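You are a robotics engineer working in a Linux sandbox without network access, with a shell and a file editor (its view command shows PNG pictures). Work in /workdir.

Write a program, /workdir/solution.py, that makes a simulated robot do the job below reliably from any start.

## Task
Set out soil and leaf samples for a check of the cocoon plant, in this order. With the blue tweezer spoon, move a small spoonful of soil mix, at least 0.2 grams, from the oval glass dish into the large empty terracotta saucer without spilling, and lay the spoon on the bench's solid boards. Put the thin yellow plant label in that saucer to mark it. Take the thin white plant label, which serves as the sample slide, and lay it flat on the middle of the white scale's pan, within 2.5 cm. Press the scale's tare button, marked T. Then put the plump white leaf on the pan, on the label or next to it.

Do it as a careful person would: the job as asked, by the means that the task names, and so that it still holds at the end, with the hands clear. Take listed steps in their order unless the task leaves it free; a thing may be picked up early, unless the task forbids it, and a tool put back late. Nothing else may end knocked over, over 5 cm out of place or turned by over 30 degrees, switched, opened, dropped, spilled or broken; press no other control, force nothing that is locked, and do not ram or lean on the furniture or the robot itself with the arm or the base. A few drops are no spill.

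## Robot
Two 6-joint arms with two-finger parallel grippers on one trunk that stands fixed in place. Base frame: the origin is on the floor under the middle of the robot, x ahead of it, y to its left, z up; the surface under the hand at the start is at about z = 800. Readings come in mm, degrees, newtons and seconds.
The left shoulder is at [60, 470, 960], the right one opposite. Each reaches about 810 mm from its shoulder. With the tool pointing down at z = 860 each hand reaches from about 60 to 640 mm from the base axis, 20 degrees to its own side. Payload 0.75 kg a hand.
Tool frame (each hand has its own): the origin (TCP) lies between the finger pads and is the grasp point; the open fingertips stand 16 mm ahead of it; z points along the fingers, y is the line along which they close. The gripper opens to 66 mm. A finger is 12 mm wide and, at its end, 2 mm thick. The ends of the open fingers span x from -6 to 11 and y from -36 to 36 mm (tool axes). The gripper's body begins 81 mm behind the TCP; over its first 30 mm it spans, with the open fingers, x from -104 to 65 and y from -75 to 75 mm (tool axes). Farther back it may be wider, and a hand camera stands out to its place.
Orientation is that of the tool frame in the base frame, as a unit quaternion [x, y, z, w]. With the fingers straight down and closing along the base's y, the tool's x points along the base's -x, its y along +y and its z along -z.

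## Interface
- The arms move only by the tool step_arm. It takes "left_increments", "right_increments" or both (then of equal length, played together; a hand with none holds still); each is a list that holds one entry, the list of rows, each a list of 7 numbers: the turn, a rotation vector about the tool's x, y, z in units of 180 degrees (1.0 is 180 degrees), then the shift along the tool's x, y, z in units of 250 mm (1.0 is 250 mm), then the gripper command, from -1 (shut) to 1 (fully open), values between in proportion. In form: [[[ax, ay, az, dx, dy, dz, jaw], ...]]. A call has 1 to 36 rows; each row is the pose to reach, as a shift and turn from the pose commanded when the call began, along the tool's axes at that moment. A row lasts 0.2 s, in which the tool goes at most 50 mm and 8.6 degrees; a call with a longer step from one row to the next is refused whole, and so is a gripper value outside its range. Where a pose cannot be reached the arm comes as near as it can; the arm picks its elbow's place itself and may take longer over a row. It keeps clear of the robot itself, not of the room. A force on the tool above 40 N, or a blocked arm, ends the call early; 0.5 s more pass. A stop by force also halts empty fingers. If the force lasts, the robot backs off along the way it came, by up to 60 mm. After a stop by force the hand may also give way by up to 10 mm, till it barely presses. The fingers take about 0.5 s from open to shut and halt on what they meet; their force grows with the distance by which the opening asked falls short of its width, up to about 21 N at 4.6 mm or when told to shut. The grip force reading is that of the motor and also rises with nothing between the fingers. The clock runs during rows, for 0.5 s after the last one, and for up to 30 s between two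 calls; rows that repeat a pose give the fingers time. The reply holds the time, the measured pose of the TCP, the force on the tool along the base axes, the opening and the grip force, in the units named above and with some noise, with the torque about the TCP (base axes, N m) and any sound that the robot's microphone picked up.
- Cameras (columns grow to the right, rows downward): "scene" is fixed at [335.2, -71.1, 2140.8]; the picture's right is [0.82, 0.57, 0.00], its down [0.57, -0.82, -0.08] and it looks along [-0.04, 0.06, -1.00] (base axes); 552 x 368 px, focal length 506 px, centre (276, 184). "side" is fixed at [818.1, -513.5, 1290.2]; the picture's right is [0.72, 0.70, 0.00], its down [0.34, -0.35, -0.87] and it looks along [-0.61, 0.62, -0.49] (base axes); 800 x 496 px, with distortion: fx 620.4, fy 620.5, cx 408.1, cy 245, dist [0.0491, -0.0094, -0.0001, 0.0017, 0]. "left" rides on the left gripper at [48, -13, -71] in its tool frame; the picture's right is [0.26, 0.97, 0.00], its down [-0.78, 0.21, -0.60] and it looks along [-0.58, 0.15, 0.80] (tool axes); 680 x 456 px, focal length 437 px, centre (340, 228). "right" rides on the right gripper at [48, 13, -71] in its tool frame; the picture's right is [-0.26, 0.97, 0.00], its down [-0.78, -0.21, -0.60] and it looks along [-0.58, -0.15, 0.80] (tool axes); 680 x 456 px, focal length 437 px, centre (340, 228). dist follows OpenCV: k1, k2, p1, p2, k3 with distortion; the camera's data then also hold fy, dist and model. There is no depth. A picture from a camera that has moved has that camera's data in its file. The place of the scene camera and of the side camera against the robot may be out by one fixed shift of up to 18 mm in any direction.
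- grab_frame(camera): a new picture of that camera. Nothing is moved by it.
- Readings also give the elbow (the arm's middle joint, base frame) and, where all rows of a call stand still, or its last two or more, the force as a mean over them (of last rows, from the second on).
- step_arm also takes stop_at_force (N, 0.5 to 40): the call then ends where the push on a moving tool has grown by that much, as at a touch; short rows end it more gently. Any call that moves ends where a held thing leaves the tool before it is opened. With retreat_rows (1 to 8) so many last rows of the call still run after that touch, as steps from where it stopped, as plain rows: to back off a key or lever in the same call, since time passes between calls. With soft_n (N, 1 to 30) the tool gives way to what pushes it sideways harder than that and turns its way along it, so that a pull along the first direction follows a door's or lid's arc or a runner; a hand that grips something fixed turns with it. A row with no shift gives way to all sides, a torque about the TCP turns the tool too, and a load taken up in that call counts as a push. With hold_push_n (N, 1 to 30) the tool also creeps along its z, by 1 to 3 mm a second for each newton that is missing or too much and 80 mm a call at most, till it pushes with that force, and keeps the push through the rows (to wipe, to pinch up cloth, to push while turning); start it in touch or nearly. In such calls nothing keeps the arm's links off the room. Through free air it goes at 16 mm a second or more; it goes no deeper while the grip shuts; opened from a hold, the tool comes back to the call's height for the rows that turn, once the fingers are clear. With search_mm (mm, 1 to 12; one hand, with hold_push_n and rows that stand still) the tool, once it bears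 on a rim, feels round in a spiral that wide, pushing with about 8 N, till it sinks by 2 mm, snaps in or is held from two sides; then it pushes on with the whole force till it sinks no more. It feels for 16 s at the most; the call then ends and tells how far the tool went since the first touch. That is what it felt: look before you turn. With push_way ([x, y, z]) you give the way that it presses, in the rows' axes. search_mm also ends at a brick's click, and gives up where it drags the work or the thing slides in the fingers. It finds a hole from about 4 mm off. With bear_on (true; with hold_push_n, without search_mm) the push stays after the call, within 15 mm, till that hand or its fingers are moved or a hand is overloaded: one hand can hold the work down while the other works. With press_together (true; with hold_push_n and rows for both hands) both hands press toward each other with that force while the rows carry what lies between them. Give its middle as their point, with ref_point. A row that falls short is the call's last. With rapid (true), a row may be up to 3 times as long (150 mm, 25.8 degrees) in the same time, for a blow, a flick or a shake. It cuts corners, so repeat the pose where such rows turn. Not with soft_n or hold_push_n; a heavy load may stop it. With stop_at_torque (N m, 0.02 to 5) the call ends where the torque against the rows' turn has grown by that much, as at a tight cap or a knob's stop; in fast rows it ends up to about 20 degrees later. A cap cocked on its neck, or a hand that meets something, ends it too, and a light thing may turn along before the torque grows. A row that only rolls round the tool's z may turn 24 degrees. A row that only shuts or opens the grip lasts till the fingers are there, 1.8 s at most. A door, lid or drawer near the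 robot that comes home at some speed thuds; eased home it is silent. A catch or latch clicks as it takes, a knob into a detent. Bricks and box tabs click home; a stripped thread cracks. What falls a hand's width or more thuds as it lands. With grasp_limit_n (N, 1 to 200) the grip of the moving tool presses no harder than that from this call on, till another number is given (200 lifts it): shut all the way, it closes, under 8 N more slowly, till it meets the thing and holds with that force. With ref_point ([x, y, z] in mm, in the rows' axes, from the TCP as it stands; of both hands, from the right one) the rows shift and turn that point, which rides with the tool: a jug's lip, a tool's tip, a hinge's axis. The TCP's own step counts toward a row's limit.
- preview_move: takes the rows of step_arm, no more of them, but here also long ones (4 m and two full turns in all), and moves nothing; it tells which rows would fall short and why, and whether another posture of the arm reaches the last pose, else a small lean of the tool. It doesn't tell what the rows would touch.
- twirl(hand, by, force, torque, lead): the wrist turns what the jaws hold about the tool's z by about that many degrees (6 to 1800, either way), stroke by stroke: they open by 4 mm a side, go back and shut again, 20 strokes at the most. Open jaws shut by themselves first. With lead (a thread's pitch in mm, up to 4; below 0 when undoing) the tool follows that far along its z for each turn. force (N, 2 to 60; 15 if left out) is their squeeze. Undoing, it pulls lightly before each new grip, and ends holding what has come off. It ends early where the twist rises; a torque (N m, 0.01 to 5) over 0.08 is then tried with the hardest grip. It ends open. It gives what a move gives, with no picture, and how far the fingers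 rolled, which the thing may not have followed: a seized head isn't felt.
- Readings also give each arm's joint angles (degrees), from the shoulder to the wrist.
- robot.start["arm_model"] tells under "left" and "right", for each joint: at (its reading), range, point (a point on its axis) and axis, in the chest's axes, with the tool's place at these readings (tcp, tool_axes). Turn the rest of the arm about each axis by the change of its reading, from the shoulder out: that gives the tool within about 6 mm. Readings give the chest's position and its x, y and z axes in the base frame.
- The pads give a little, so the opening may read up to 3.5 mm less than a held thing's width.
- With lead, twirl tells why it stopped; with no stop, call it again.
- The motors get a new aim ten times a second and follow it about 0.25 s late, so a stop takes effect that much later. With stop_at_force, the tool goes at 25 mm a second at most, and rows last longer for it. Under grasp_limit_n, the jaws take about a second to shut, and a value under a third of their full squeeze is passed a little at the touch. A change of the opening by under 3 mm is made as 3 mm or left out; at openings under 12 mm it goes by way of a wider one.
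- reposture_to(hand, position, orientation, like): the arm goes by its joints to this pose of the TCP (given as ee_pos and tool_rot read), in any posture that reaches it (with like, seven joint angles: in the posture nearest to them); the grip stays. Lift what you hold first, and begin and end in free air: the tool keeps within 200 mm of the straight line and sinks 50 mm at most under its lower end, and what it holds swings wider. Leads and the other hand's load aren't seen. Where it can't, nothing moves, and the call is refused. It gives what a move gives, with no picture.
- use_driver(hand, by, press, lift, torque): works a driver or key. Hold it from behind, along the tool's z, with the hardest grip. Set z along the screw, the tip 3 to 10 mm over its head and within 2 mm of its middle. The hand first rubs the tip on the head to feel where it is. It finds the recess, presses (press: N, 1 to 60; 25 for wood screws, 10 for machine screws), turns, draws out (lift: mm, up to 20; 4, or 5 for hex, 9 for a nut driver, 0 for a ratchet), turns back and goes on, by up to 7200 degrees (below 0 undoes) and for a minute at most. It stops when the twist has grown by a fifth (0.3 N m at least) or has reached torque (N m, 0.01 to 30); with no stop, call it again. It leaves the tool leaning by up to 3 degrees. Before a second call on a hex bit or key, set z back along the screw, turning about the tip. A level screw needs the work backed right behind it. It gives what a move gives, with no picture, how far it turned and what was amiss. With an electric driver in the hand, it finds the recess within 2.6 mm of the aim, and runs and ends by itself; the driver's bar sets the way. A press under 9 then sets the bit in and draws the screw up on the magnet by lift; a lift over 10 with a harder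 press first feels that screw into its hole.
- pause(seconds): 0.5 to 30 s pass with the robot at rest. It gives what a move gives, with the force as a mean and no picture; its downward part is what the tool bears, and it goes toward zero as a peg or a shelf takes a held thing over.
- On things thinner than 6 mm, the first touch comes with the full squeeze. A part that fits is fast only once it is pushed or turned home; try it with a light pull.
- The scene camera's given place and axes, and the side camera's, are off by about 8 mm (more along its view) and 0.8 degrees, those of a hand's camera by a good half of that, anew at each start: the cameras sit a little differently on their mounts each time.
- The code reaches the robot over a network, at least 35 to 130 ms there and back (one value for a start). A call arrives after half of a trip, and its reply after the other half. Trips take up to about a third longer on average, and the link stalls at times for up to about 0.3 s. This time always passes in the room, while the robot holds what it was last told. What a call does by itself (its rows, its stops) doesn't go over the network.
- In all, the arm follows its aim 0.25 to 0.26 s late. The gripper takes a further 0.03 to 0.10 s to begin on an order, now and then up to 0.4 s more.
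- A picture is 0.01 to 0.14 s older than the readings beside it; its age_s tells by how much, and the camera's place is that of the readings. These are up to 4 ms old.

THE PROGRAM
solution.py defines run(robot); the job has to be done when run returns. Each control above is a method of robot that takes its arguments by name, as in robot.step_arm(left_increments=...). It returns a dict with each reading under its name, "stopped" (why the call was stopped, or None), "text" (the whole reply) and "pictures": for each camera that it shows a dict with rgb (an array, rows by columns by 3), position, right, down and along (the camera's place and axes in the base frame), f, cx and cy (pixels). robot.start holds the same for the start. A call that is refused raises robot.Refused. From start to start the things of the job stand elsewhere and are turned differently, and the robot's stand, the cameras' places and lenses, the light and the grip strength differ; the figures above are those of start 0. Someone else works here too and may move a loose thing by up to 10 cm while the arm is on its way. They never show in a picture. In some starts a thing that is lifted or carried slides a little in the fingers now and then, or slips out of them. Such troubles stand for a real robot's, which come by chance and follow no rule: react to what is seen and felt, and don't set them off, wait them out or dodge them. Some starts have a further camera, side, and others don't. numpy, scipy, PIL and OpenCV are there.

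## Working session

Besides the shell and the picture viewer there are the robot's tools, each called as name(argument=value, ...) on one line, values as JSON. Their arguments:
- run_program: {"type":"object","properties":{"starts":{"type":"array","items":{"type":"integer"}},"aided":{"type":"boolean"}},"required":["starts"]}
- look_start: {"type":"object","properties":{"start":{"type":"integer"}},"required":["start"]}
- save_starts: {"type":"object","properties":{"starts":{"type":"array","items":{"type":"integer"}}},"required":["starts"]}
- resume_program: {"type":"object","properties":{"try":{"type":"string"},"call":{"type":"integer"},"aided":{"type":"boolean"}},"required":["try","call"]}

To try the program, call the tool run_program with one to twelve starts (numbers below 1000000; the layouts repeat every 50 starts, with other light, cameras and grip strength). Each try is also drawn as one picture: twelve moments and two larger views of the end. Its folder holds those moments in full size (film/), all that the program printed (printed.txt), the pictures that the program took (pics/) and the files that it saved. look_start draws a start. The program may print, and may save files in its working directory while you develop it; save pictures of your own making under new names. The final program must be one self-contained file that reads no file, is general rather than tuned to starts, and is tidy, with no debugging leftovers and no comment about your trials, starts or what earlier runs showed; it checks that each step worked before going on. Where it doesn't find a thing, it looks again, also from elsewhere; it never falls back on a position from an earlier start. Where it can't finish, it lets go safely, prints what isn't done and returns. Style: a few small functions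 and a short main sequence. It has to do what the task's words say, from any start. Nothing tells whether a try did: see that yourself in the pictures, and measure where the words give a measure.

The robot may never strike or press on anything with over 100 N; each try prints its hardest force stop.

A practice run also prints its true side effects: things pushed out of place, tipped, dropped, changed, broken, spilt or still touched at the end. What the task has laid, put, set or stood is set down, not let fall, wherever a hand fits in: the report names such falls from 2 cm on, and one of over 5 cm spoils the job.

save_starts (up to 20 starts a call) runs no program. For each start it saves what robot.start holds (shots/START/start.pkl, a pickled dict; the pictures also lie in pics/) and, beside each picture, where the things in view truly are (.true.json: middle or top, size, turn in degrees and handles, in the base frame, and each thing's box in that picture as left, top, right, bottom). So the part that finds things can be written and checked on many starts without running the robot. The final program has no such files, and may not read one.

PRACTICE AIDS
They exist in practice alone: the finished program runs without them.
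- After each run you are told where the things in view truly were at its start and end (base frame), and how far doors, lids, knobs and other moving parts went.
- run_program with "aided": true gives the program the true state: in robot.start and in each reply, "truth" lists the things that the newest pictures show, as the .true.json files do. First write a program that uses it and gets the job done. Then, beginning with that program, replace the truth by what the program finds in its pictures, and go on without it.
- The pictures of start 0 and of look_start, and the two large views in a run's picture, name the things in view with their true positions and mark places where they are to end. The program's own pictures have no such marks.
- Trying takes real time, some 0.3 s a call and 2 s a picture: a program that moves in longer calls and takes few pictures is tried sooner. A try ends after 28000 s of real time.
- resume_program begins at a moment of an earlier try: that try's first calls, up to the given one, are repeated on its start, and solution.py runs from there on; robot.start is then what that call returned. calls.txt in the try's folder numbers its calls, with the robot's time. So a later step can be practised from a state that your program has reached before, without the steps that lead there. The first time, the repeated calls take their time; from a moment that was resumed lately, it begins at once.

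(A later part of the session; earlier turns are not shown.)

```bash
cd /workdir && ls -la . src dev tools && cat src/a_arm.py
```

```text
.:
total 56
drwxr-xr-x 10 agent agent  4096 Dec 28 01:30 .
drwxr-xr-x 22 root  root   4096 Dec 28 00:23 ..
drwxr-xr-x  2 agent agent  4096 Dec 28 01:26 dev
drwxr-xr-x  2 agent agent  4096 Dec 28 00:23 pics
drwxr-xr-x 20 agent agent  4096 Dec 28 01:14 runs
drwxr-xr-x 52 agent agent  4096 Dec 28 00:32 shots
-rw-r--r--  1 agent agent 11918 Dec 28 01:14 solution.py
drwxr-xr-x  2 agent agent  4096 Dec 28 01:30 src
drwxr-xr-x  3 agent agent  4096 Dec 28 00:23 start0
drwxr-xr-x  2 agent agent  4096 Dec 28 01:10 tools
drwxr-xr-x  2 agent agent  4096 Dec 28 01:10 view

dev:
total 248
drwxr-xr-x  2 agent agent   4096 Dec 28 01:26 .
drwxr-xr-x 10 agent agent   4096 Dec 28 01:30 ..
-rw-r--r--  1 agent agent   1195 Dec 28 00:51 an1.py
-rw-r--r--  1 agent agent   1874 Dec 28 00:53 an2.py
-rw-r--r--  1 agent agent   1080 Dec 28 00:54 an3.py
-rw-r--r--  1 agent agent   1082 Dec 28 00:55 an4.py
-rw-r--r--  1 agent agent   1572 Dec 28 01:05 an5.py
-rw-r--r--  1 agent agent   2253 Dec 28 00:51 ba1.py
-rw-r--r--  1 agent agent   1737 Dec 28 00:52 ba2.py
-rw-r--r--  1 agent agent   4409 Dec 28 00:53 ba3.py
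-rw-r--r--  1 agent agent   2092 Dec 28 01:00 cal0.py
-rw-r--r--  1 agent agent  11463 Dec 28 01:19 ctl.py
-rw-r--r--  1 agent agent    988 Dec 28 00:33 e1.py
-rw-r--r--  1 agent agent   1543 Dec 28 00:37 e2.py
-rw-r--r--  1 agent agent   1844 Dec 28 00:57 e3.py
-rw-r--r--  1 agent agent   2368 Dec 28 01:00 e4.py
-rw-r--r--  1 agent agent    630 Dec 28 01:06 e5.py
-rw-r--r--  1 agent agent    628 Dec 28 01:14 e6.py
-rw-r--r--  1 agent agent    245 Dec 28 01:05 fake.py
-rw-r--r--  1 agent agent   2292 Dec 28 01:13 fin1.py
-rw-r--r--  1 agent agent   1364 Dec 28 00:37 kin.py
-rw-r--r--  1 agent agent 124825 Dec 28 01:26 layouts.pkl
-rw-r--r--  1 agent agent   2332 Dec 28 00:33 lib0.py
-rw-r--r--  1 agent agent   1417 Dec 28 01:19 load.py
-rw-r--r--  1 agent agent  15686 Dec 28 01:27 see.py
-rw-r--r--  1 agent agent   2974 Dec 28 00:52 vis0.py

src:
total 44
drwxr-xr-x  2 agent agent  4096 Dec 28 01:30 .
drwxr-xr-x 10 agent agent  4096 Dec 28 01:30 ..
-rw-r--r--  1 agent agent 14287 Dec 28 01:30 a_arm.py
-rw-r--r--  1 agent agent 16644 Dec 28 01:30 b_see.py

tools:
total 20
drwxr-xr-x  2 agent agent 4096 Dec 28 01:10 .
drwxr-xr-x 10 agent agent 4096 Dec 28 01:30 ..
-rw-r--r--  1 agent agent  908 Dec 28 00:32 montage.py
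-rw-r--r--  1 agent agent  366 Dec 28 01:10 sv.py
-rw-r--r--  1 agent agent  420 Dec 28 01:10 sv2.py
"""Sets out soil and leaf samples with two soft arms, guided by their hand cameras.

Each arm first surveys its half of the bench and works out its own joint and camera errors from the
board seams and the outlines of things. Every thing is then looked at afresh before it is touched.
Lengths are in mm; a frame or pose is a 4 x 4 matrix in the base frame unless said otherwise.
"""
from collections import namedtuple
from itertools import product

import cv2
import numpy as np
from scipy.optimize import least_squares
from scipy.spatial.transform import Rotation

BENCH = 800.0          # height of the bench top
BOARD = 120.0          # width of each of its four solid boards
CLEAR = 935.0          # fingertip height that passes over everything on the boards
TIP = 16.0             # fingertips ahead of the grasp point
OPEN = 66.0
FOCAL, CENTRE = 436.6, np.array([339.5, 227.5])
PIXELS = np.mgrid[:456, :680][::-1].transpose(1, 2, 0).astype(float)

JOINTS = [0, 1, 3, 4, 5, 6]
SAG = np.array([0, -0.4, 0.35, 0, 0, 0])                  # degrees that each joint rests off its command
FRICTION = np.array([0.18, 0.4, 0.5, 0.2, 0.28, 0.15])    # and trails it by when moving
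SHOULDER_SAG, SHOULDER_FRICTION = 1.57, 0.63              # what the shoulder adds for each unit of load
# How large the unknown errors may be: joint offsets, camera turn and shift, flex under load, base height.
ERROR_SPREAD = np.array([1, 1, 1, 3, 2, 3] + [1, 1, 2.5, 6, 6, 8] + [0.01, 0.5, 0.5, 2, 2, 0.01] + [3])


class Trouble(Exception):
    """A step did not work out."""


# ---------------------------------------------------------------- geometry

def turn(vector):
    return cv2.Rodrigues(np.asarray(vector, float))[0]


def turn_of(matrix):
    return Rotation.from_matrix(matrix[:3, :3]).as_rotvec()


def pose(position=(0, 0, 0), axes=np.eye(3)):
    frame = np.eye(4)
    frame[:3, :3], frame[:3, 3] = axes, position
    return frame


def inverse(frame):
    return pose(-frame[:3, :3].T @ frame[:3, 3], frame[:3, :3].T)


def apply(frame, points):
    return np.asarray(points, float) @ frame[:3, :3].T + frame[:3, 3]


def shifted(frame, by):
    return pose(frame[:3, 3] + by, frame[:3, :3])


def raised(frame, by):
    return shifted(frame, [0, 0, by])


def nudged(frame, six):
    """The frame turned about its own origin (degrees) and shifted, both along the outer axes."""
    return pose(frame[:3, 3] + six[3:], turn(np.radians(six[:3])) @ frame[:3, :3])


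def heading(yaw, pitch=0.0):
    """Axes whose x points along the compass angle yaw, dipped by pitch."""
    return turn([0, 0, np.radians(yaw)]) @ turn([0, np.radians(pitch), 0])


def yaw_of(direction):
    return np.degrees(np.arctan2(direction[1], direction[0]))


def tip_pose(point, yaw=0.0, lean=0.0, tilt=0.0):
    """Tool pose with the fingertips at point, pointing down, by lean toward yaw and by tilt to its left."""
    axes = heading(yaw) @ turn([np.radians(tilt), 0, 0]) @ heading(0, -lean) @ np.diag([-1.0, 1.0, -1.0])
    return pose(np.asarray(point, float) - TIP * axes[:, 2], axes)


def blend(a, b, share):
    swing = turn(share * turn_of(b[:3, :3] @ a[:3, :3].T))
    return pose(a[:3, 3] + share * (b[:3, 3] - a[:3, 3]), swing @ a[:3, :3])


def distance(a, b):
    return np.linalg.norm(a[:3, 3] - b[:3, 3])


def angle(a, b):
    return np.degrees(np.linalg.norm(turn_of(a[:3, :3] @ b[:3, :3].T)))


def eased(count):
    """Shares of a way, one for each row, that start and end slowly."""
    share = np.arange(1, np.ceil(count) + 1) / np.ceil(count)
    return share - 0.4 * np.sin(2 * np.pi * share) / (2 * np.pi)


# ---------------------------------------------------------------- moving one arm

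class Chain:
    """Forward and inverse kinematics of one arm, from the robot's own model."""

    def __init__(self, start, side):
        model = start["arm_model"][side]
        chest = pose(start["chest position"], np.array(start["chest axes"]).T)
        self.home = np.radians(model["at"])[JOINTS]
        self.limits = np.radians(model["range"])[JOINTS] + np.radians([4, -4])
        self.limits[2, 0] = np.radians(20)
        self.points = apply(chest, model["point"])[JOINTS]
        axes = np.array(model["axis"])[JOINTS] @ chest[:3, :3].T
        self.axes = axes / np.linalg.norm(axes, axis=1)[:, None]
        self.tool = pose(start[side + "_ee_pos"],
                         Rotation.from_matrix(chest[:3, :3] @ np.array(model["tool_axes"]).T).as_matrix())
        self.shoulder, elbow, wrist = self.points[[1, 2, 4]]
        self.wrist = apply(inverse(self.tool), wrist)
        self.span = np.linalg.norm(elbow - self.shoulder) + np.linalg.norm(wrist - elbow)

    def forward(self, q):
        """The tool's pose and its Jacobian."""
        frame, axes, points = np.eye(4), [], []
        for axis, point, change in zip(self.axes, self.points, q - self.home):
            axes.append(frame[:3, :3] @ axis)
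            points.append(apply(frame, point))
            swing = turn(axis * change)
            frame = frame @ pose(point - swing @ point, swing)
        frame = frame @ self.tool
        return frame, np.vstack([np.cross(axes, frame[:3, 3] - points).T, np.transpose(axes)])

    def load(self, q):
        """Lever of the hand's weight about each joint, in units of 400 mm."""
        frame, jacobian = self.forward(q)
        return (jacobian[2] + np.cross(jacobian[3:].T, -120 * frame[:3, 2])[:, 2]) / 400

    def solve(self, goal, q):
        """Joint angles for goal, found from q, and what is left of the error."""
        weight = np.array([1, 1, 1, 200, 200, 200.0])
        for _ in range(40):
            frame, jacobian = self.forward(q)
            error = weight * np.r_[goal[:3, 3] - frame[:3, 3], turn_of(goal[:3, :3] @ frame[:3, :3].T)]
            if np.linalg.norm(error) < 0.02:
                break
            jacobian = jacobian * weight[:, None]
            step = np.linalg.solve(jacobian.T @ jacobian + 16 * np.eye(6), jacobian.T @ error)
            q = np.clip(q + step / max(1, np.abs(step).max() / 0.3), *self.limits.T)
        return q, np.linalg.norm(error)


class Arm:
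    """Moves the true tool of one soft arm, making up for its joint errors, sag and friction."""

    def __init__(self, robot, side):
        self.robot, self.side, self.reply = robot, side, robot.start
        self.sign = 1 if side == "left" else -1
        self.chain = Chain(robot.start, side)
        s = self.sign
        axes = [[0.256 * s, 0.967, 0], [-0.775, 0.205 * s, -0.597], [-0.577, 0.153 * s, 0.802]]
        self.drawn_mount = pose([48, -12.75 * s, -70.8], Rotation.from_matrix(np.transpose(axes)).as_matrix())
        self.mount = shifted(self.drawn_mount, [-3.5, 0, 0])     # the camera as seen from the true tool
        self.errors = np.zeros(len(ERROR_SPREAD))
        self.learned = np.zeros((2, 6))                          # further lag, going down and going up
        self.opening = OPEN
        self.rest()
        self.command, self.anchored = self.reading(), False

    def read(self, name):
        return self.reply[f"{self.side}_{name}"]

    def reading(self):
        return pose(self.read("ee_pos"), Rotation.from_quat(self.read("tool_rot")).as_matrix())

    def joints(self):
        return self.chain.solve(self.reading(), np.radians(self.read("joint angles"))[JOINTS])[0]

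    def rest(self):
        self.aim, self.direction = self.joints(), np.zeros(6)

    def anchor(self):
        """Makes the commanded pose known exactly by commanding an absolute one."""
        goal = raised(self.reading(), 5)
        self.reply = self.robot.reposture_to(
            hand=self.side, position=goal[:3, 3].tolist(), like=self.read("joint angles"),
            orientation=Rotation.from_matrix(goal[:3, :3]).as_quat().tolist())
        self.command, self.anchored = goal, True
        self.rest()

    def bend(self, q, errors):
        """How far the links truly stand from the motor angles q."""
        return np.radians(errors[:6] + errors[12:18] * self.chain.load(q))

    def camera(self, q, errors):
        links = raised(self.chain.forward(q + self.bend(q, errors))[0], errors[18])
        return links @ nudged(np.eye(4), errors[6:12]) @ self.drawn_mount

    def tool(self, q=None):
        """Where the tool truly is, at the present or the given motor angles."""
        return self.camera(self.joints() if q is None else q, self.errors) @ inverse(self.mount)

    def motors(self, goal, near):
        """Motor angles close to near that bring the true tool to goal, or None."""
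        links = goal @ self.mount @ inverse(nudged(np.eye(4), self.errors[6:12]) @ self.drawn_mount)
        links = raised(links, -self.errors[18])
        if np.linalg.norm(apply(links, self.chain.wrist) - self.chain.shoulder) > self.chain.span:
            return None
        q, error = self.chain.solve(links, near)
        return q - self.bend(q, self.errors) if error < 1 else None

    def posture(self, goal):
        """The motor angles for goal that twist the wrist least, or None."""
        found = [self.motors(goal, self.chain.home * [1, 1, 1, 1, 1, 0] + [0, 0, 0, 0, 0, roll]) for roll in (0, 2, -2)]
        return min((q for q in found if q is not None), key=lambda q: 2 * abs(q[3]) + abs(q[5]), default=None)

    def lag(self, q):
        """How far the joints stay from their command while moving as they now do."""
        load = np.eye(6)[1] * -self.chain.load(q)
        lag = SAG + SHOULDER_SAG * load - self.direction * (FRICTION + SHOULDER_FRICTION * np.abs(load))
        upward = (self.direction + 1) / 2
        return np.radians(lag) + upward * self.learned[1] + (1 - upward) * self.learned[0]

    def send(self, aims, **options):
        """Plays rows through the motor angles, leading each joint by its lag."""
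        goals = [self.command]
        for q in aims:
            moving = np.abs(q - self.aim) > 5e-4
            self.direction = np.where(moving, np.sign(q - self.aim), self.direction)
            self.aim = np.where(moving, q, self.aim)
            last, goal = goals[-1], self.chain.forward(q - self.lag(q))[0]
            count = 1 + int(max(distance(last, goal) / 45, angle(last, goal) / 8))
            goals += [blend(last, goal, (k + 1) / count) for k in range(count)]
        heard = ""
        for first in range(1, len(goals), 36):
            steps = [inverse(self.command) @ goal for goal in goals[first:first + 36]]
            rows = np.array([[*(turn_of(s) / np.pi), *(s[:3, 3] / 250), 2 * self.opening / OPEN - 1] for s in steps])
            self.reply = self.robot.step_arm(**{self.side + "_increments": [rows.tolist()]}, **options)
            self.command, heard = self.command @ steps[-1], heard + self.reply["text"]
            if self.reply["stopped"]:
                self.rest()
                self.command, self.anchored = self.chain.forward(self.aim - self.lag(self.aim))[0], False
                raise Trouble(f"the {self.side} arm was stopped: {self.reply['stopped']}")
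        return heard

    def path(self, q, goals, speed=32.0, spin=6.0):
        """Motor angles, row by row from q, for straight lines through the goals, or None."""
        here, aims = self.tool(q), []
        for goal in goals:
            for share in eased(1.4 * max(distance(here, goal) / speed, angle(here, goal) / spin, 0.5)):
                q = self.motors(blend(here, goal, share), q)
                if q is None:
                    return None
                aims.append(q)
            here = goal
        return aims

    def move(self, *goals, speed=32.0, spin=6.0, within=None, wait=1):
        """Takes the tool through the goals at so many mm and degrees a row; returns the replies' text."""
        aims = self.path(self.aim, goals, speed, spin)
        if aims is None:
            raise Trouble(f"the {self.side} hand cannot reach {np.round(goals[-1][:3, 3])}")
        heard = self.send(aims + aims[-1:] * wait)
        if within:
            self.settle(aims[-1], within)
        return heard

    def settle(self, q, within):
        """Learns what each joint still lacks and closes in on the motor angles q."""
        for _ in range(4):
            now = self.joints()
            if distance(self.tool(now), self.tool(q)) < within and angle(self.tool(now), self.tool(q)) < 1.5:
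                return
            lack = np.where(np.abs(now - q) < 0.04, now - q, 0)
            self.learned[(self.direction > 0).astype(int), np.arange(6)] += 0.7 * np.clip(lack, -0.01, 0.01)
            self.aim = np.where(np.abs(lack) > 3e-3, now, q)
            self.send([q, q])

    def above(self, frame):
        """The pose over frame at the travelling height, drawn in if it is out of reach."""
        frame = raised(frame, max(0, CLEAR - apply(frame, [0, 0, TIP])[2]))
        for _ in range(20):
            outward = apply(frame, self.chain.wrist) - self.chain.shoulder
            if np.linalg.norm(outward) < self.chain.span - 15:
                break
            frame = shifted(frame, -10 * outward * [1, 1, 0] / np.hypot(*outward[:2]))
        return frame

    def travel(self, goal, opening=OPEN, within=None):
        """Rises, swings over by the joints and comes down to goal."""
        here = self.tool(self.aim)
        if distance(here, self.above(here)) > 2:
            self.move(self.above(here))
        if not self.anchored:
            self.anchor()
        self.opening, q = opening, self.posture(self.above(goal))
        if q is None:
            raise Trouble(f"the {self.side} hand cannot get over {np.round(goal[:3, 3])}")
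        rows = np.degrees(np.abs(q - self.aim) / [3, 3, 4, 6, 6, 7]).max()
        aims = [self.aim + share * (q - self.aim) for share in eased(1.4 * rows + 1)]
        descent = self.path(q, [goal])
        if descent is None:
            raise Trouble(f"the {self.side} hand cannot reach {np.round(goal[:3, 3])}")
        self.send(aims + descent + descent[-1:])
        if within:
            self.settle(descent[-1], within)

    def grip(self, opening, rows=3, **options):
        """Works the fingers with the joints resting in the middle of their friction; returns the gap."""
        self.rest()
        self.opening = opening
        self.send([self.aim] * rows, **options)
        return self.read("finger_gap")
```

```bash
cd /workdir && cat src/b_see.py
```

```text
# ---------------------------------------------------------------- shapes, as lists of convex parts

def ring(rx, ry, z, x=0.0, y=0.0, count=32):
    around = np.linspace(0, 2 * np.pi, count, endpoint=False)
    return np.c_[x + rx * np.cos(around), y + ry * np.sin(around), np.full(count, z)]


def lathe(*profile):
    """Points of a round body with the profile (radius, z)."""
    return np.concatenate([ring(radius, radius, z) for radius, z in profile])


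def bar(*sections):
    """Corners of a body with the cross-sections (x, y from, y to, z from, z to)."""
    return np.array([[x, y, z] for x, *span in sections for y in span[:2] for z in span[2:]], float)


def fingers(gap):
    """The two wedges and their knuckles, in the tool frame."""
    wedge = np.r_[bar((-5, 0.1, 1.7, 16, 16), (5, 0.1, 1.7, 16, 16)),
                  bar((-29.3, 6.8, 33.5, -54, -54), (18.8, 6.8, 33.5, -54, -54))]
    knuckle = bar((15, 5, 27, -62, -36), (24, 6, 30, -60, -47), (26, 6, 30, -57, -51))
    return [(part + [0, gap / 2, 0]) * [1, s, 1] for part in (wedge, knuckle) for s in (1, -1)]


PRONG = bar((-73.8, 9.6, 10.4, -3, -1.6), (-35.4, 5.4, 7.2, -2.3, 4.9), (-4, 1.5, 4.1, -0.1, 6.3))
BOWL = bar((26.3, -4.1, 4.1, 0, 6.3), (36, -8.5, 8.5, 3.3, 6.3), (64, -8.5, 8.5, 3.3, 6.3), (71, -4.9, 4.9, 3.6, 6.3),
           (36, -3.1, 3.1, -3.6, -3.6), (64, -3.1, 3.1, -3.6, -3.6))
SPOON = [BOWL, bar((-4, -4.1, 4.1, -0.1, 6.3), (26.3, -4.1, 4.1, -0.1, 6.3)), PRONG, PRONG * [1, -1, 1]]
LABEL = [bar((-50, 0, 0, -0.5, 0.5), (-37, -8, 8, -0.5, 0.5), (50, -8, 8, -0.5, 0.5))]
SCALE = [np.concatenate([ring(20, 20, z, x, y, 16) for x, y, z in product((-89.6, 89.6), (-64.6, 64.6), (15, 17.8))])]
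LEAF = [np.concatenate([ring(r, r, x, count=8)[:, ::-1]
                        for x, r in ((-23, 0.8), (-14, 4.6), (0, 5.8), (14, 4.6), (23, 0.8))])]

# height and pitch: how the thing lies; ways: how many headings along its length differ; least: overlap needed.
Kind = namedtuple("Kind", "colour parts height pitch ways least")
KINDS = {
    "saucer": Kind("clay", [lathe((67.7, 19.5), (68, 17.7), (58.4, 0))], 0, 0, 0, 0.88),
    "small saucer": Kind("clay", [lathe((57, 17.8), (57.9, 15.1), (48.3, 0))], 0, 0, 0, 0.88),
    "pot": Kind("clay", [lathe((41, 60.5), (41, 48)), lathe((37.5, 48), (31.3, 1))], 0, 0, 0, 0.65),
    "soil": Kind("grainy", [ring(138, 96, 0)], 37, 0, 1, 0.8),
    "jar": Kind("green", [lathe((25.5, 86), (25.5, 101))], 0, 0, 0, 0.75),
    "spoon": Kind("blue", SPOON, 5, 0, 2, 0.7),
    "yellow label": Kind("yellow", LABEL, 61, 0, 2, 0.8),
    "scale": Kind("white", SCALE, 0, 0, 1, 0.9),
    "white label": Kind("white", LABEL, 48.5, -76, 1, 0.8),
    "leaf": Kind("white", LEAF, 5, 0, 1, 0.68),
    "button": Kind("dark", [lathe((8.5, 18), (8.5, 20.5))], 0, 0, 0, 0.75),
}


def disc(radius):
    return cv2.getStructuringElement(cv2.MORPH_ELLIPSE, (2 * radius + 1, 2 * radius + 1))


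def project(camera, points):
    local = apply(inverse(camera), points)
    return local[..., :2] / np.maximum(local[..., 2:], 3) * FOCAL + CENTRE


def rays(camera, pixels):
    return (np.asarray(pixels, float) - CENTRE) / FOCAL @ camera[:3, :2].T + camera[:3, 2]


def hit(camera, pixels, height=0.0):
    """Where the pixels' rays meet the level plane at that height over the bench."""
    ray = rays(camera, pixels)
    return camera[:3, 3] + ray * (BENCH + height - camera[2, 3]) / np.minimum(ray[..., 2:], -1e-3)


def hulls(camera, parts):
    """The parts' outlines in the picture of a camera at that pose in their frame."""
    corners = [project(camera, part) for part in parts]
    return [c[cv2.convexHull(c.astype(np.float32), returnPoints=False)[:, 0]] for c in corners]


def filled(outlines, grow=0):
    mask = np.zeros(PIXELS.shape[:2], np.uint8)
    for outline in outlines:
        cv2.fillPoly(mask, [np.round(8 * outline).astype(np.int32)], 1, shift=3)
    return cv2.dilate(mask, disc(grow)) > 0


def outside(outlines, points):
    """How far each point lies outside the nearest of the convex outlines."""
    distances = []
    for outline in outlines:
        side = np.roll(outline, -1, 0) - outline
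        normal = side[:, ::-1] * [1, -1] / (np.hypot(*side.T)[:, None] + 1e-9)
        distances.append((points @ normal.T - (outline * normal).sum(1)).max(1))
    return np.min(distances, 0)


def soften(misfit, slack):
    """Leaves misfits under slack as they are and takes the weight off larger ones."""
    return np.sign(misfit) * slack * np.sqrt(np.log1p((misfit / slack) ** 2))


def minimise(misfit, x, slacks):
    for slack in slacks:
        x = least_squares(misfit, x + 1e-3, args=(slack,), method="lm", max_nfev=15 * len(x), xtol=1e-3, ftol=1e-3).x
    return x


def fit(camera, parts, edge, frame, spread, slacks=(12, 4, 1.2)):
    """Nudges frame, about as far as spread allows each way, till the parts' outline meets the edge points."""
    basis = np.diag(np.array(spread, float))[np.array(spread) > 0]

    def misfit(x, slack):
        return np.r_[soften(outside(hulls(inverse(nudged(frame, x @ basis)) @ camera, parts), edge), slack), x]

    return nudged(frame, minimise(misfit, np.zeros(len(basis)), slacks) @ basis)


# ---------------------------------------------------------------- reading one picture

Blob = namedtuple("Blob", "mask edge")
Sighting = namedtuple("Sighting", "name frame match edge view")


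def blobs(score, free):
    """The patches where score is positive, each with points on the free part of its edge."""
    inner = cv2.erode(free.astype(np.uint8), disc(2), borderValue=0, borderType=cv2.BORDER_CONSTANT) > 0
    fine = cv2.resize(np.where(free, score, -1).astype(np.float32), None, fx=3, fy=3) > 0
    fine = cv2.morphologyEx(fine.astype(np.uint8), cv2.MORPH_OPEN, disc(1))
    found = []
    for contour in cv2.findContours(fine, cv2.RETR_EXTERNAL, cv2.CHAIN_APPROX_NONE)[0]:
        points = (contour[:, 0] - 1) / 3
        edge = points[inner[tuple(np.round(points).astype(int).T[::-1])]]
        if cv2.contourArea(contour) > 9 * 60 and len(edge) > 40:
            found.append(Blob(filled([points]) & free, edge[::max(2, len(edge) // 80)]))
    return found


class View:
    """A picture of a hand's camera, with the motor angles at which it was taken."""

    def __init__(self, hand, rgb, q, gap):
        self.hand, self.rgb, self.q, self.gap = hand, rgb, q, gap

    def camera(self):
        return self.hand.camera(self.q, self.hand.errors)

    def outlines(self, name, frame):
        return hulls(inverse(frame) @ self.camera(), KINDS[name].parts)

    def free(self, name=None):
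        """The pixels that show neither the fingers nor what the named thing could run together with."""
        free, known = ~filled(hulls(self.hand.mount, fingers(self.gap)), 4), self.hand.known
        if name == "leaf" and "scale" in known:
            free &= ~filled(self.outlines("scale", known["scale"]), 3)
        if name == "white label" and "pot" in known:
            free &= filled(self.outlines("pot", known["pot"])) | self.hand.on_boards(hit(self.camera(), PIXELS))
        return free

    def colour(self, name):
        """A map that is positive where the picture has that colour, judged against the wood's."""
        smooth = cv2.GaussianBlur(self.rgb.astype(np.float32), (0, 0), 0.8)
        r, g, b = np.log((smooth + 6) / (self.hand.wood + 6)).transpose(2, 0, 1).astype(np.float32)
        if name == "clay":
            return r - g - 0.25
        if name == "blue":
            return b - r - 0.55
        if name == "yellow":
            return np.minimum(g - b - 0.3, 0.12 - (r - g))
        if name == "green":
            return np.minimum(g - r - 0.3, g - b - 0.05)
        if name == "white":
            cool = np.where(smooth[..., 0] > 248, 1.7 * (b - g), b - r)
            return np.minimum.reduce([np.maximum(cool - 0.115, (smooth[..., 2] - 248) / 100), g + 0.8, 0.45 - cool])
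        if name == "dark":
            return cv2.morphologyEx(g, cv2.MORPH_BLACKHAT, np.ones((101, 101))) - 0.55
        if name == "grainy":
            pits = cv2.morphologyEx(g, cv2.MORPH_BLACKHAT, disc(7)) > 0.3
            grain = cv2.morphologyEx(pits.astype(np.uint8), cv2.MORPH_CLOSE, disc(11)) & (g < 0.1)
            return cv2.morphologyEx(cv2.medianBlur(grain, 21), cv2.MORPH_OPEN, disc(20)) - 0.5
        return np.minimum.reduce([0.07 - np.abs(r - g), 0.1 - np.abs(b - r), g + 0.7])

    def find(self, name, height=None):
        """Where the picture shows things of that kind on the boards, the best match first."""
        kind, camera, free, found = KINDS[name], self.camera(), self.free(name), []
        height = kind.height if height is None else height
        patches = blobs(self.colour(kind.colour), free)
        for patch in patches:
            spots = hit(camera, PIXELS[patch.mask], height + np.concatenate(kind.parts)[:, 2].mean())[:, :2]
            centre = np.median(spots, 0)
            along = centre - camera[:2, 3] if kind.pitch else np.linalg.eigh(np.cov(spots.T))[1][:, 1]
            for way in range(max(kind.ways, 1) * self.hand.on_boards(centre, 25)):
                frame = pose([*centre, BENCH + height], heading(yaw_of(along) + 180 * way, kind.pitch))
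                if 0.25 < patch.mask.sum() / (1 + (filled(self.outlines(name, frame)) & free).sum()) < 2:
                    frame = fit(camera, kind.parts, patch.edge, frame, [0, 0, 90 * bool(kind.ways), 100, 100, 0])
                    found.append(self.judge(name, frame, [patch], patches, free))
        return sorted((seen for seen in found if seen.match > kind.least), key=lambda seen: -seen.match)

    def judge(self, name, frame, own, patches, free):
        """Scores by overlap how well a thing at frame explains its own patches; little of it in view counts less."""
        outlines = self.outlines(name, frame)
        shown, edge = filled(outlines) & free, np.concatenate([patch.edge for patch in own])
        whole = sum(cv2.contourArea(outline.astype(np.float32)) for outline in outlines[:2])
        either = np.logical_or.reduce([shown] + [patch.mask for patch in own])
        overlap = sum((shown & patch.mask).sum() for patch in patches) / either.sum()
        match = overlap * min(1, 2.5 * shown.sum() / (whole + 1))
        return Sighting(name, frame, match, edge[np.abs(outside(outlines, edge)) < 6], self)

    def track(self, name, frame, spread=(0, 0, 3, 3, 3, 0), axes=np.eye(4)):
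        """Fits a thing that should be at about frame, with its freedom given along those axes; None if it is not."""
        free = self.free(name)
        shown = filled(self.outlines(name, frame), 6)
        own = [patch for patch in blobs(self.colour(KINDS[name].colour), free) if (patch.mask & shown).any()]
        if not own:
            return None
        edge = np.concatenate([patch.edge for patch in own])
        frame = axes @ fit(inverse(axes) @ self.camera(), KINDS[name].parts, edge, inverse(axes) @ frame, spread)
        seen = self.judge(name, frame, own, own, free)
        return seen if seen.match > 0.55 else None

    def plan_view(self, image, frame, xs, ys):
        """The image as it lies in the frame's x-y plane, with one column for each x and one row for each y."""
        x, y = np.meshgrid(xs, ys)
        pixels = project(self.camera(), apply(frame, np.dstack([x, y, 0 * x]))).astype(np.float32)
        return cv2.remap(image.astype(np.float32), pixels, None, cv2.INTER_LINEAR)

    def grey(self):
        return np.log(self.rgb.mean(2, dtype=np.float32) + 10)

    def seams(self):
        """Two pixels on each of the dark joints between the boards."""
        camera, bench = self.camera(), pose([0, 0, BENCH])
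        xs, ys = np.arange(200, 700, 0.5), np.arange(-600, 600, 1.0)
        x, y = np.meshgrid(xs, ys)
        wood = cv2.medianBlur(((self.colour("wood") > 0) & self.free()).astype(np.uint8), 13)
        wood = self.plan_view(cv2.erode(wood, disc(5)), bench, xs, ys) > 0.99
        wood &= np.hypot(x - camera[0, 3], y - camera[1, 3]) < 520
        grey = cv2.GaussianBlur(self.plan_view(self.grey(), bench, xs, ys), (0, 0), 1.2, sigmaY=3)
        before, after = np.roll(grey, 1, 1), np.roll(grey, -1, 1)
        depth = np.minimum(np.roll(grey, 6, 1), np.roll(grey, -6, 1)) - grey
        ridge = wood & (depth > 0.022) & (grey <= before) & (grey < after)
        pieces = cv2.connectedComponents(ridge.astype(np.uint8))[1]
        ridge &= np.bincount(pieces.ravel())[pieces] > 22
        x = x[ridge] + 0.25 * (before - after)[ridge] / (before - 2 * grey + after)[ridge]
        return [project(camera, np.c_[ends, [BENCH, BENCH]]) for ends in straight_lines(x, y[ridge])]


def straight_lines(x, y):
    """Two points on each line, nearly along y, that many of the given points lie on."""
    while len(x) > 40:
        tries = (np.abs(x - x[i] - slope * (y - y[i])) < 1
                 for i in range(0, len(x), 15) for slope in np.arange(-0.2, 0.2, 0.005))
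        on = near = max(tries, key=np.sum)
        if near.sum() <= 40:
            return
        for _ in range(2):
            line = np.polyfit(y[on], x[on], 1)
            off = np.abs(x - np.polyval(line, y))
            on = off < max(0.6, np.sort(off)[20])
        ends = y[on].mean() + np.array([-1, 1]) * y[on].std()
        yield np.c_[np.polyval(line, ends), ends]
        x, y = x[(off > 8) & ~near], y[(off > 8) & ~near]


# ---------------------------------------------------------------- calibration

def wood_colour(views):
    """The warmer of the pale colours on the bench."""
    colours = np.concatenate([cv2.blur(view.rgb, (3, 3))[:230:4, ::4].reshape(-1, 3) for view in views]) + 1.0
    warmth = np.log(colours[:, 0] / colours[:, 2])
    pale = (colours.min(1) > 0.55 * np.percentile(colours.min(1), 80)) & (np.abs(warmth - 0.15) < 0.3)
    low, high = np.percentile(warmth[pale], [60, 85])
    return np.median(colours[pale & (warmth > low) & (warmth < high)], 0)


def true_mount(mount, views):
    """How the camera sits against the fingertips, which stay dark in all pictures."""
    still = np.sort([view.rgb.mean(2) for view in views], 0)[-len(views) // 4]
    dark = blobs(np.percentile(still, [15, 60]).mean() - still, np.ones(still.shape, bool))
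    edge = np.concatenate([patch.edge for patch in dark if patch.mask.sum() > 5000])
    return inverse(fit(mount, fingers(OPEN)[:2], edge, np.eye(4), [0.5, 0.5, 0.5, 8, 8, 8], (30, 10, 3, 1))) @ mount


def grouped(sightings):
    """The sightings gathered by thing and place, the best attested first."""
    groups = []
    for seen in sorted(sightings, key=lambda seen: -seen.match):
        same = [group for group in groups if group[0].name == seen.name and distance(group[0].frame, seen.frame) < 25]
        if same:
            same[0].append(seen)
        else:
            groups.append([seen])
    return sorted(groups, key=lambda group: -sum(seen.match ** 4 for seen in group))


def seam_places(seams):
    """The x of each seam, and the x from which they lie whole boards away."""
    places = np.array([hit(view.camera(), line)[:, 0].mean() for view, line in seams])
    return places, np.angle(np.exp(2j * np.pi * places / BOARD).sum()) * BOARD / (2 * np.pi)


def adjust(hand, seams, groups, slacks):
    """Finds the arm's errors with which all pictures agree; with no groups, only on the seams' direction."""
    views = {view for view, _ in seams} | {seen.view for group in groups for seen in group}
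    places, origin = seam_places(seams)
    places = origin + BOARD * np.round((places - origin) / BOARD)
    count = len(ERROR_SPREAD)

    def misfit(x, slack):
        cameras = {view: hand.camera(view.q, x[:count] * ERROR_SPREAD) for view in views}
        pieces = [x[:count], x[count:] / 100]
        for (view, line), place in zip(seams, places + x[count]):
            camera = cameras[view]
            place = place if groups else hit(camera, line)[:, 0].mean()
            normal = np.cross([0, 1, 0], [place, 0, BENCH] - camera[:3, 3])
            pieces.append(1.5 * soften(rays(camera, line) @ normal * FOCAL / np.hypot(*normal @ camera[:3, :2]), slack))
        for group, (yaw, dx, dy) in zip(groups, x[count + 1:].reshape(-1, 3)):
            local = inverse(nudged(group[0].frame, [0, 0, yaw, dx, dy, 0]))
            for seen in group:
                outlines = hulls(local @ cameras[seen.view], KINDS[seen.name].parts)
                pieces.append(0.3 * soften(outside(outlines, seen.edge[::2]), slack))
        return np.concatenate(pieces)

    start = np.r_[hand.errors / ERROR_SPREAD, np.zeros(1 + 3 * len(groups))]
    hand.errors = minimise(misfit, start, slacks)[:count] * ERROR_SPREAD
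```

```bash
cd /workdir && cat dev/load.py && cat dev/e3.py && cat dev/e4.py
```

```text
import glob,sys,time,pickle
sys.path.insert(0,'/workdir/tools'); from montage import montage
class Fake:
    def __init__(s,start): s.start=start
    def reposture_to(s,**k): return s.start
def load_start(n): return pickle.load(open(f'shots/{n}/start.pkl','rb'))
np.set_printoptions(precision=1,suppress=True,linewidth=200)
def surveys(pat='runs/009_start*/survey.pkl',sides=('right','left')):
    for f in sorted(glob.glob(pat)):
        st,L,G=pickle.load(open(f,'rb'))
        truth={}
        for t in st['truth']+[t for l in L for t in l['truth']]:
            if 'centre' in t: truth.setdefault((t['name'],t['centre'][1]>50 if t['name'] in('plant label','little terracotta pot') else 0),t)
        for side in sides:
            A=Arm(Fake(st),side); V=[View(A,l['pic']['rgb'],l['q'],66) for l in L if l['side']==side]
            yield f.split('start')[1].split('/')[0],A,V,truth
def draw(v,found=(),lines=()):
    im=v.rgb[...,::-1].copy(); fr=v.free(); im[~fr]=im[~fr]//2+np.uint8([60,0,0])
    for f in found:
        for h in hulls(inverse(f.frame)@v.camera(),KINDS[f.name].parts): cv2.polylines(im,[np.round(h*8).astype(np.int32)],True,(0,160,0),1,cv2.LINE_AA,3)
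        p=project(v.camera(),f.frame[:3,3]).astype(int); cv2.putText(im,f'{f.name} {f.match:.2f}',(int(p[0])-30,int(p[1])),0,.6,(255,0,0),2)
    for l in lines: cv2.line(im,tuple(map(int,l[0])),tuple(map(int,l[1])),(0,0,255),2)
    return im
def run(robot):
    R=Arm(robot,'right'); L=Arm(robot,'left'); cal0(R); cal0(L)
    look=lambda c: robot.grab_frame(camera=c)
    s=thing(robot.start,'tweezer spoon'); S=pose([*s['centre'][:2],805],heading(s['yaw']))
    G=tip_pose(apply(S,[9,0,-1]),s['yaw'],35)
    L.move(tip_pose([410,150,930],-90,15),exact=3); show(L)
    R.move(shifted(G,[0,0,60]),opening=30,exact=1.5); show(R)
    R.move(G,speed=12,exact=1); show(R); look('right')
    R.grip(0); show(R); look('right')
    hold=inverse(S)@R.tool()
    R.move(shifted(G,[0,0,90]),speed=15); show(R); r=look('right'); pt(r,R,hold)
    def sp(p,yaw,pitch): return pose(p,heading(yaw,pitch))@pose([-71,0,0])@hold
    y=60; d=np.array([np.cos(np.radians(y)),np.sin(np.radians(y)),0]); c=np.array([380,-15,0.])
    R.move(sp(c+[0,0,890],y,0),sp(c+[0,0,865],y,35),exact=2); show(R); r=look('left'); pt(r,R,hold)
    R.move(sp(c+d*15+[0,0,845],y,35),speed=5); show(R); r=look('left');pt(r,R,hold)
    R.move(sp(c+d*30+[0,0,830],y,35),speed=5); show(R); r=look('left');pt(r,R,hold); look('side')
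    R.move(sp(c+d*50+[0,0,830],y,25),speed=5,spin=3); show(R); r=look('left');pt(r,R,hold)
    R.move(sp(c+d*55+[0,0,850],y,-5),speed=5,spin=3); show(R); r=look('left');pt(r,R,hold)
    R.move(sp(c+d*55+[0,0,885],y,-8),speed=5,spin=3); show(R); r=look('left');pt(r,R,hold); look('right'); look('side')
    c=np.array(thing(robot.start,'pot saucer')['centre'])*[1,1,0]
    R.move(sp(c+[0,0,885],y,-8),speed=12); show(R); look('right')
    R.move(sp(c+[0,0,835],y,0),sp(c+[0,0,818],y,55),speed=8,spin=4,hold=5); show(R); look('right'); look('side')
    R.move(sp(c+[0,0,900],y,20)); show(R); look('side')
    R.move(shifted(G,[0,0,90]),shifted(G,[0,0,20])); R.move(G,speed=5,exact=1); show(R); R.grip(30); R.move(shifted(G,[0,0,80]),opening=66)
    R.move(tip_pose(c+[-30,0,880],0,0)); look('right')
def run(robot):
    R=Arm(robot,'right'); L=Arm(robot,'left'); cal0(R); cal0(L)
    look=lambda c: robot.grab_frame(camera=c)
    G=tip_pose([570,-130,857],0,25)
    R.move(shifted(G,[0,0,40]),opening=34); show(R); jshow(R)
    R.move(G,speed=8,exact=1.5); show(R); look('right')
    R.grip(0,rows=7,grasp_limit_n=5); show(R); tr(look('right'),'plant label')
    R.move(shifted(G,[0,0,40]),speed=10); show(R); jshow(R); tr(look('right'),'plant label')
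    P=tip_pose([430,-160,809],0,25)
    R.move(shifted(P,[0,0,80]),shifted(P,[0,0,25])); show(R);jshow(R); R.move(P,speed=5,exact=1.5); show(R); tr(look('right'),'plant label'); look('side')
    R.grip(30); R.move(shifted(P,[0,0,80]),opening=30); tr(look('right'),'plant label')
    u=np.array([np.cos(np.radians(76)),0,np.sin(np.radians(76))]); n=np.array([u[2],0,-u[0]])
    c=np.array([576,220,848.])
    G=tip_pose(c+38*u+4*n,0,60)
    L.move(G@pose([0,0,-50]),opening=36); show(L); jshow(L); look('left')
    L.move(G,speed=8,exact=1.5); show(L); tr(look('left'),'plant label')
    L.grip(0,rows=7,grasp_limit_n=5); show(L); tr(look('left'),'plant label')
    W=pose(c,heading(0,-76)); hold=inverse(W)@L.tool()
    L.move(shifted(G,[-15,0,50]),speed=10); show(L); jshow(L); tr(look('left'),'plant label')
    P=pose([408,290,818+7])@hold
    L.move(shifted(P,[0,0,70]),shifted(P,[0,0,20])); show(L); jshow(L); L.move(P,speed=5,exact=1.5); show(L); tr(look('left'),'plant label')
    L.grip(30); L.move(shifted(P,[0,0,60])); tr(look('left'),'plant label')
    B=tip_pose([304,235,821],0,0)
    L.move(shifted(B,[0,0,60]),opening=66); look('left'); L.grip(0,grasp_limit_n=200)
    L.move(shifted(B,[0,0,8]),speed=10,exact=1); show(L); look('left')
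    for d in(0,3,6,9,12,16):
        L.move(shifted(B,[0,0,-d]),speed=3); show(L); tr(look('left'),'kitchen scale tare button')
    L.move(shifted(B,[0,0,60]),opening=66); look('left')
    G=tip_pose([535,279,803],51-0,10)
    L.move(shifted(G,[0,0,70]),opening=30); look('left'); L.move(G,speed=8,exact=1.5); show(L); look('left')
    L.grip(0,rows=8,grasp_limit_n=3); show(L); L.move(shifted(G,[0,0,70]),speed=10); show(L); tr(look('left'),'cocoon plant leaf')
    P=tip_pose([408,320,822],0,10)
    L.move(shifted(P,[0,0,50])); L.move(P,speed=6,exact=1.5); L.grip(30); L.move(shifted(P,[-40,0,100]),opening=66); tr(look('left'),'cocoon plant leaf');look('side')
```

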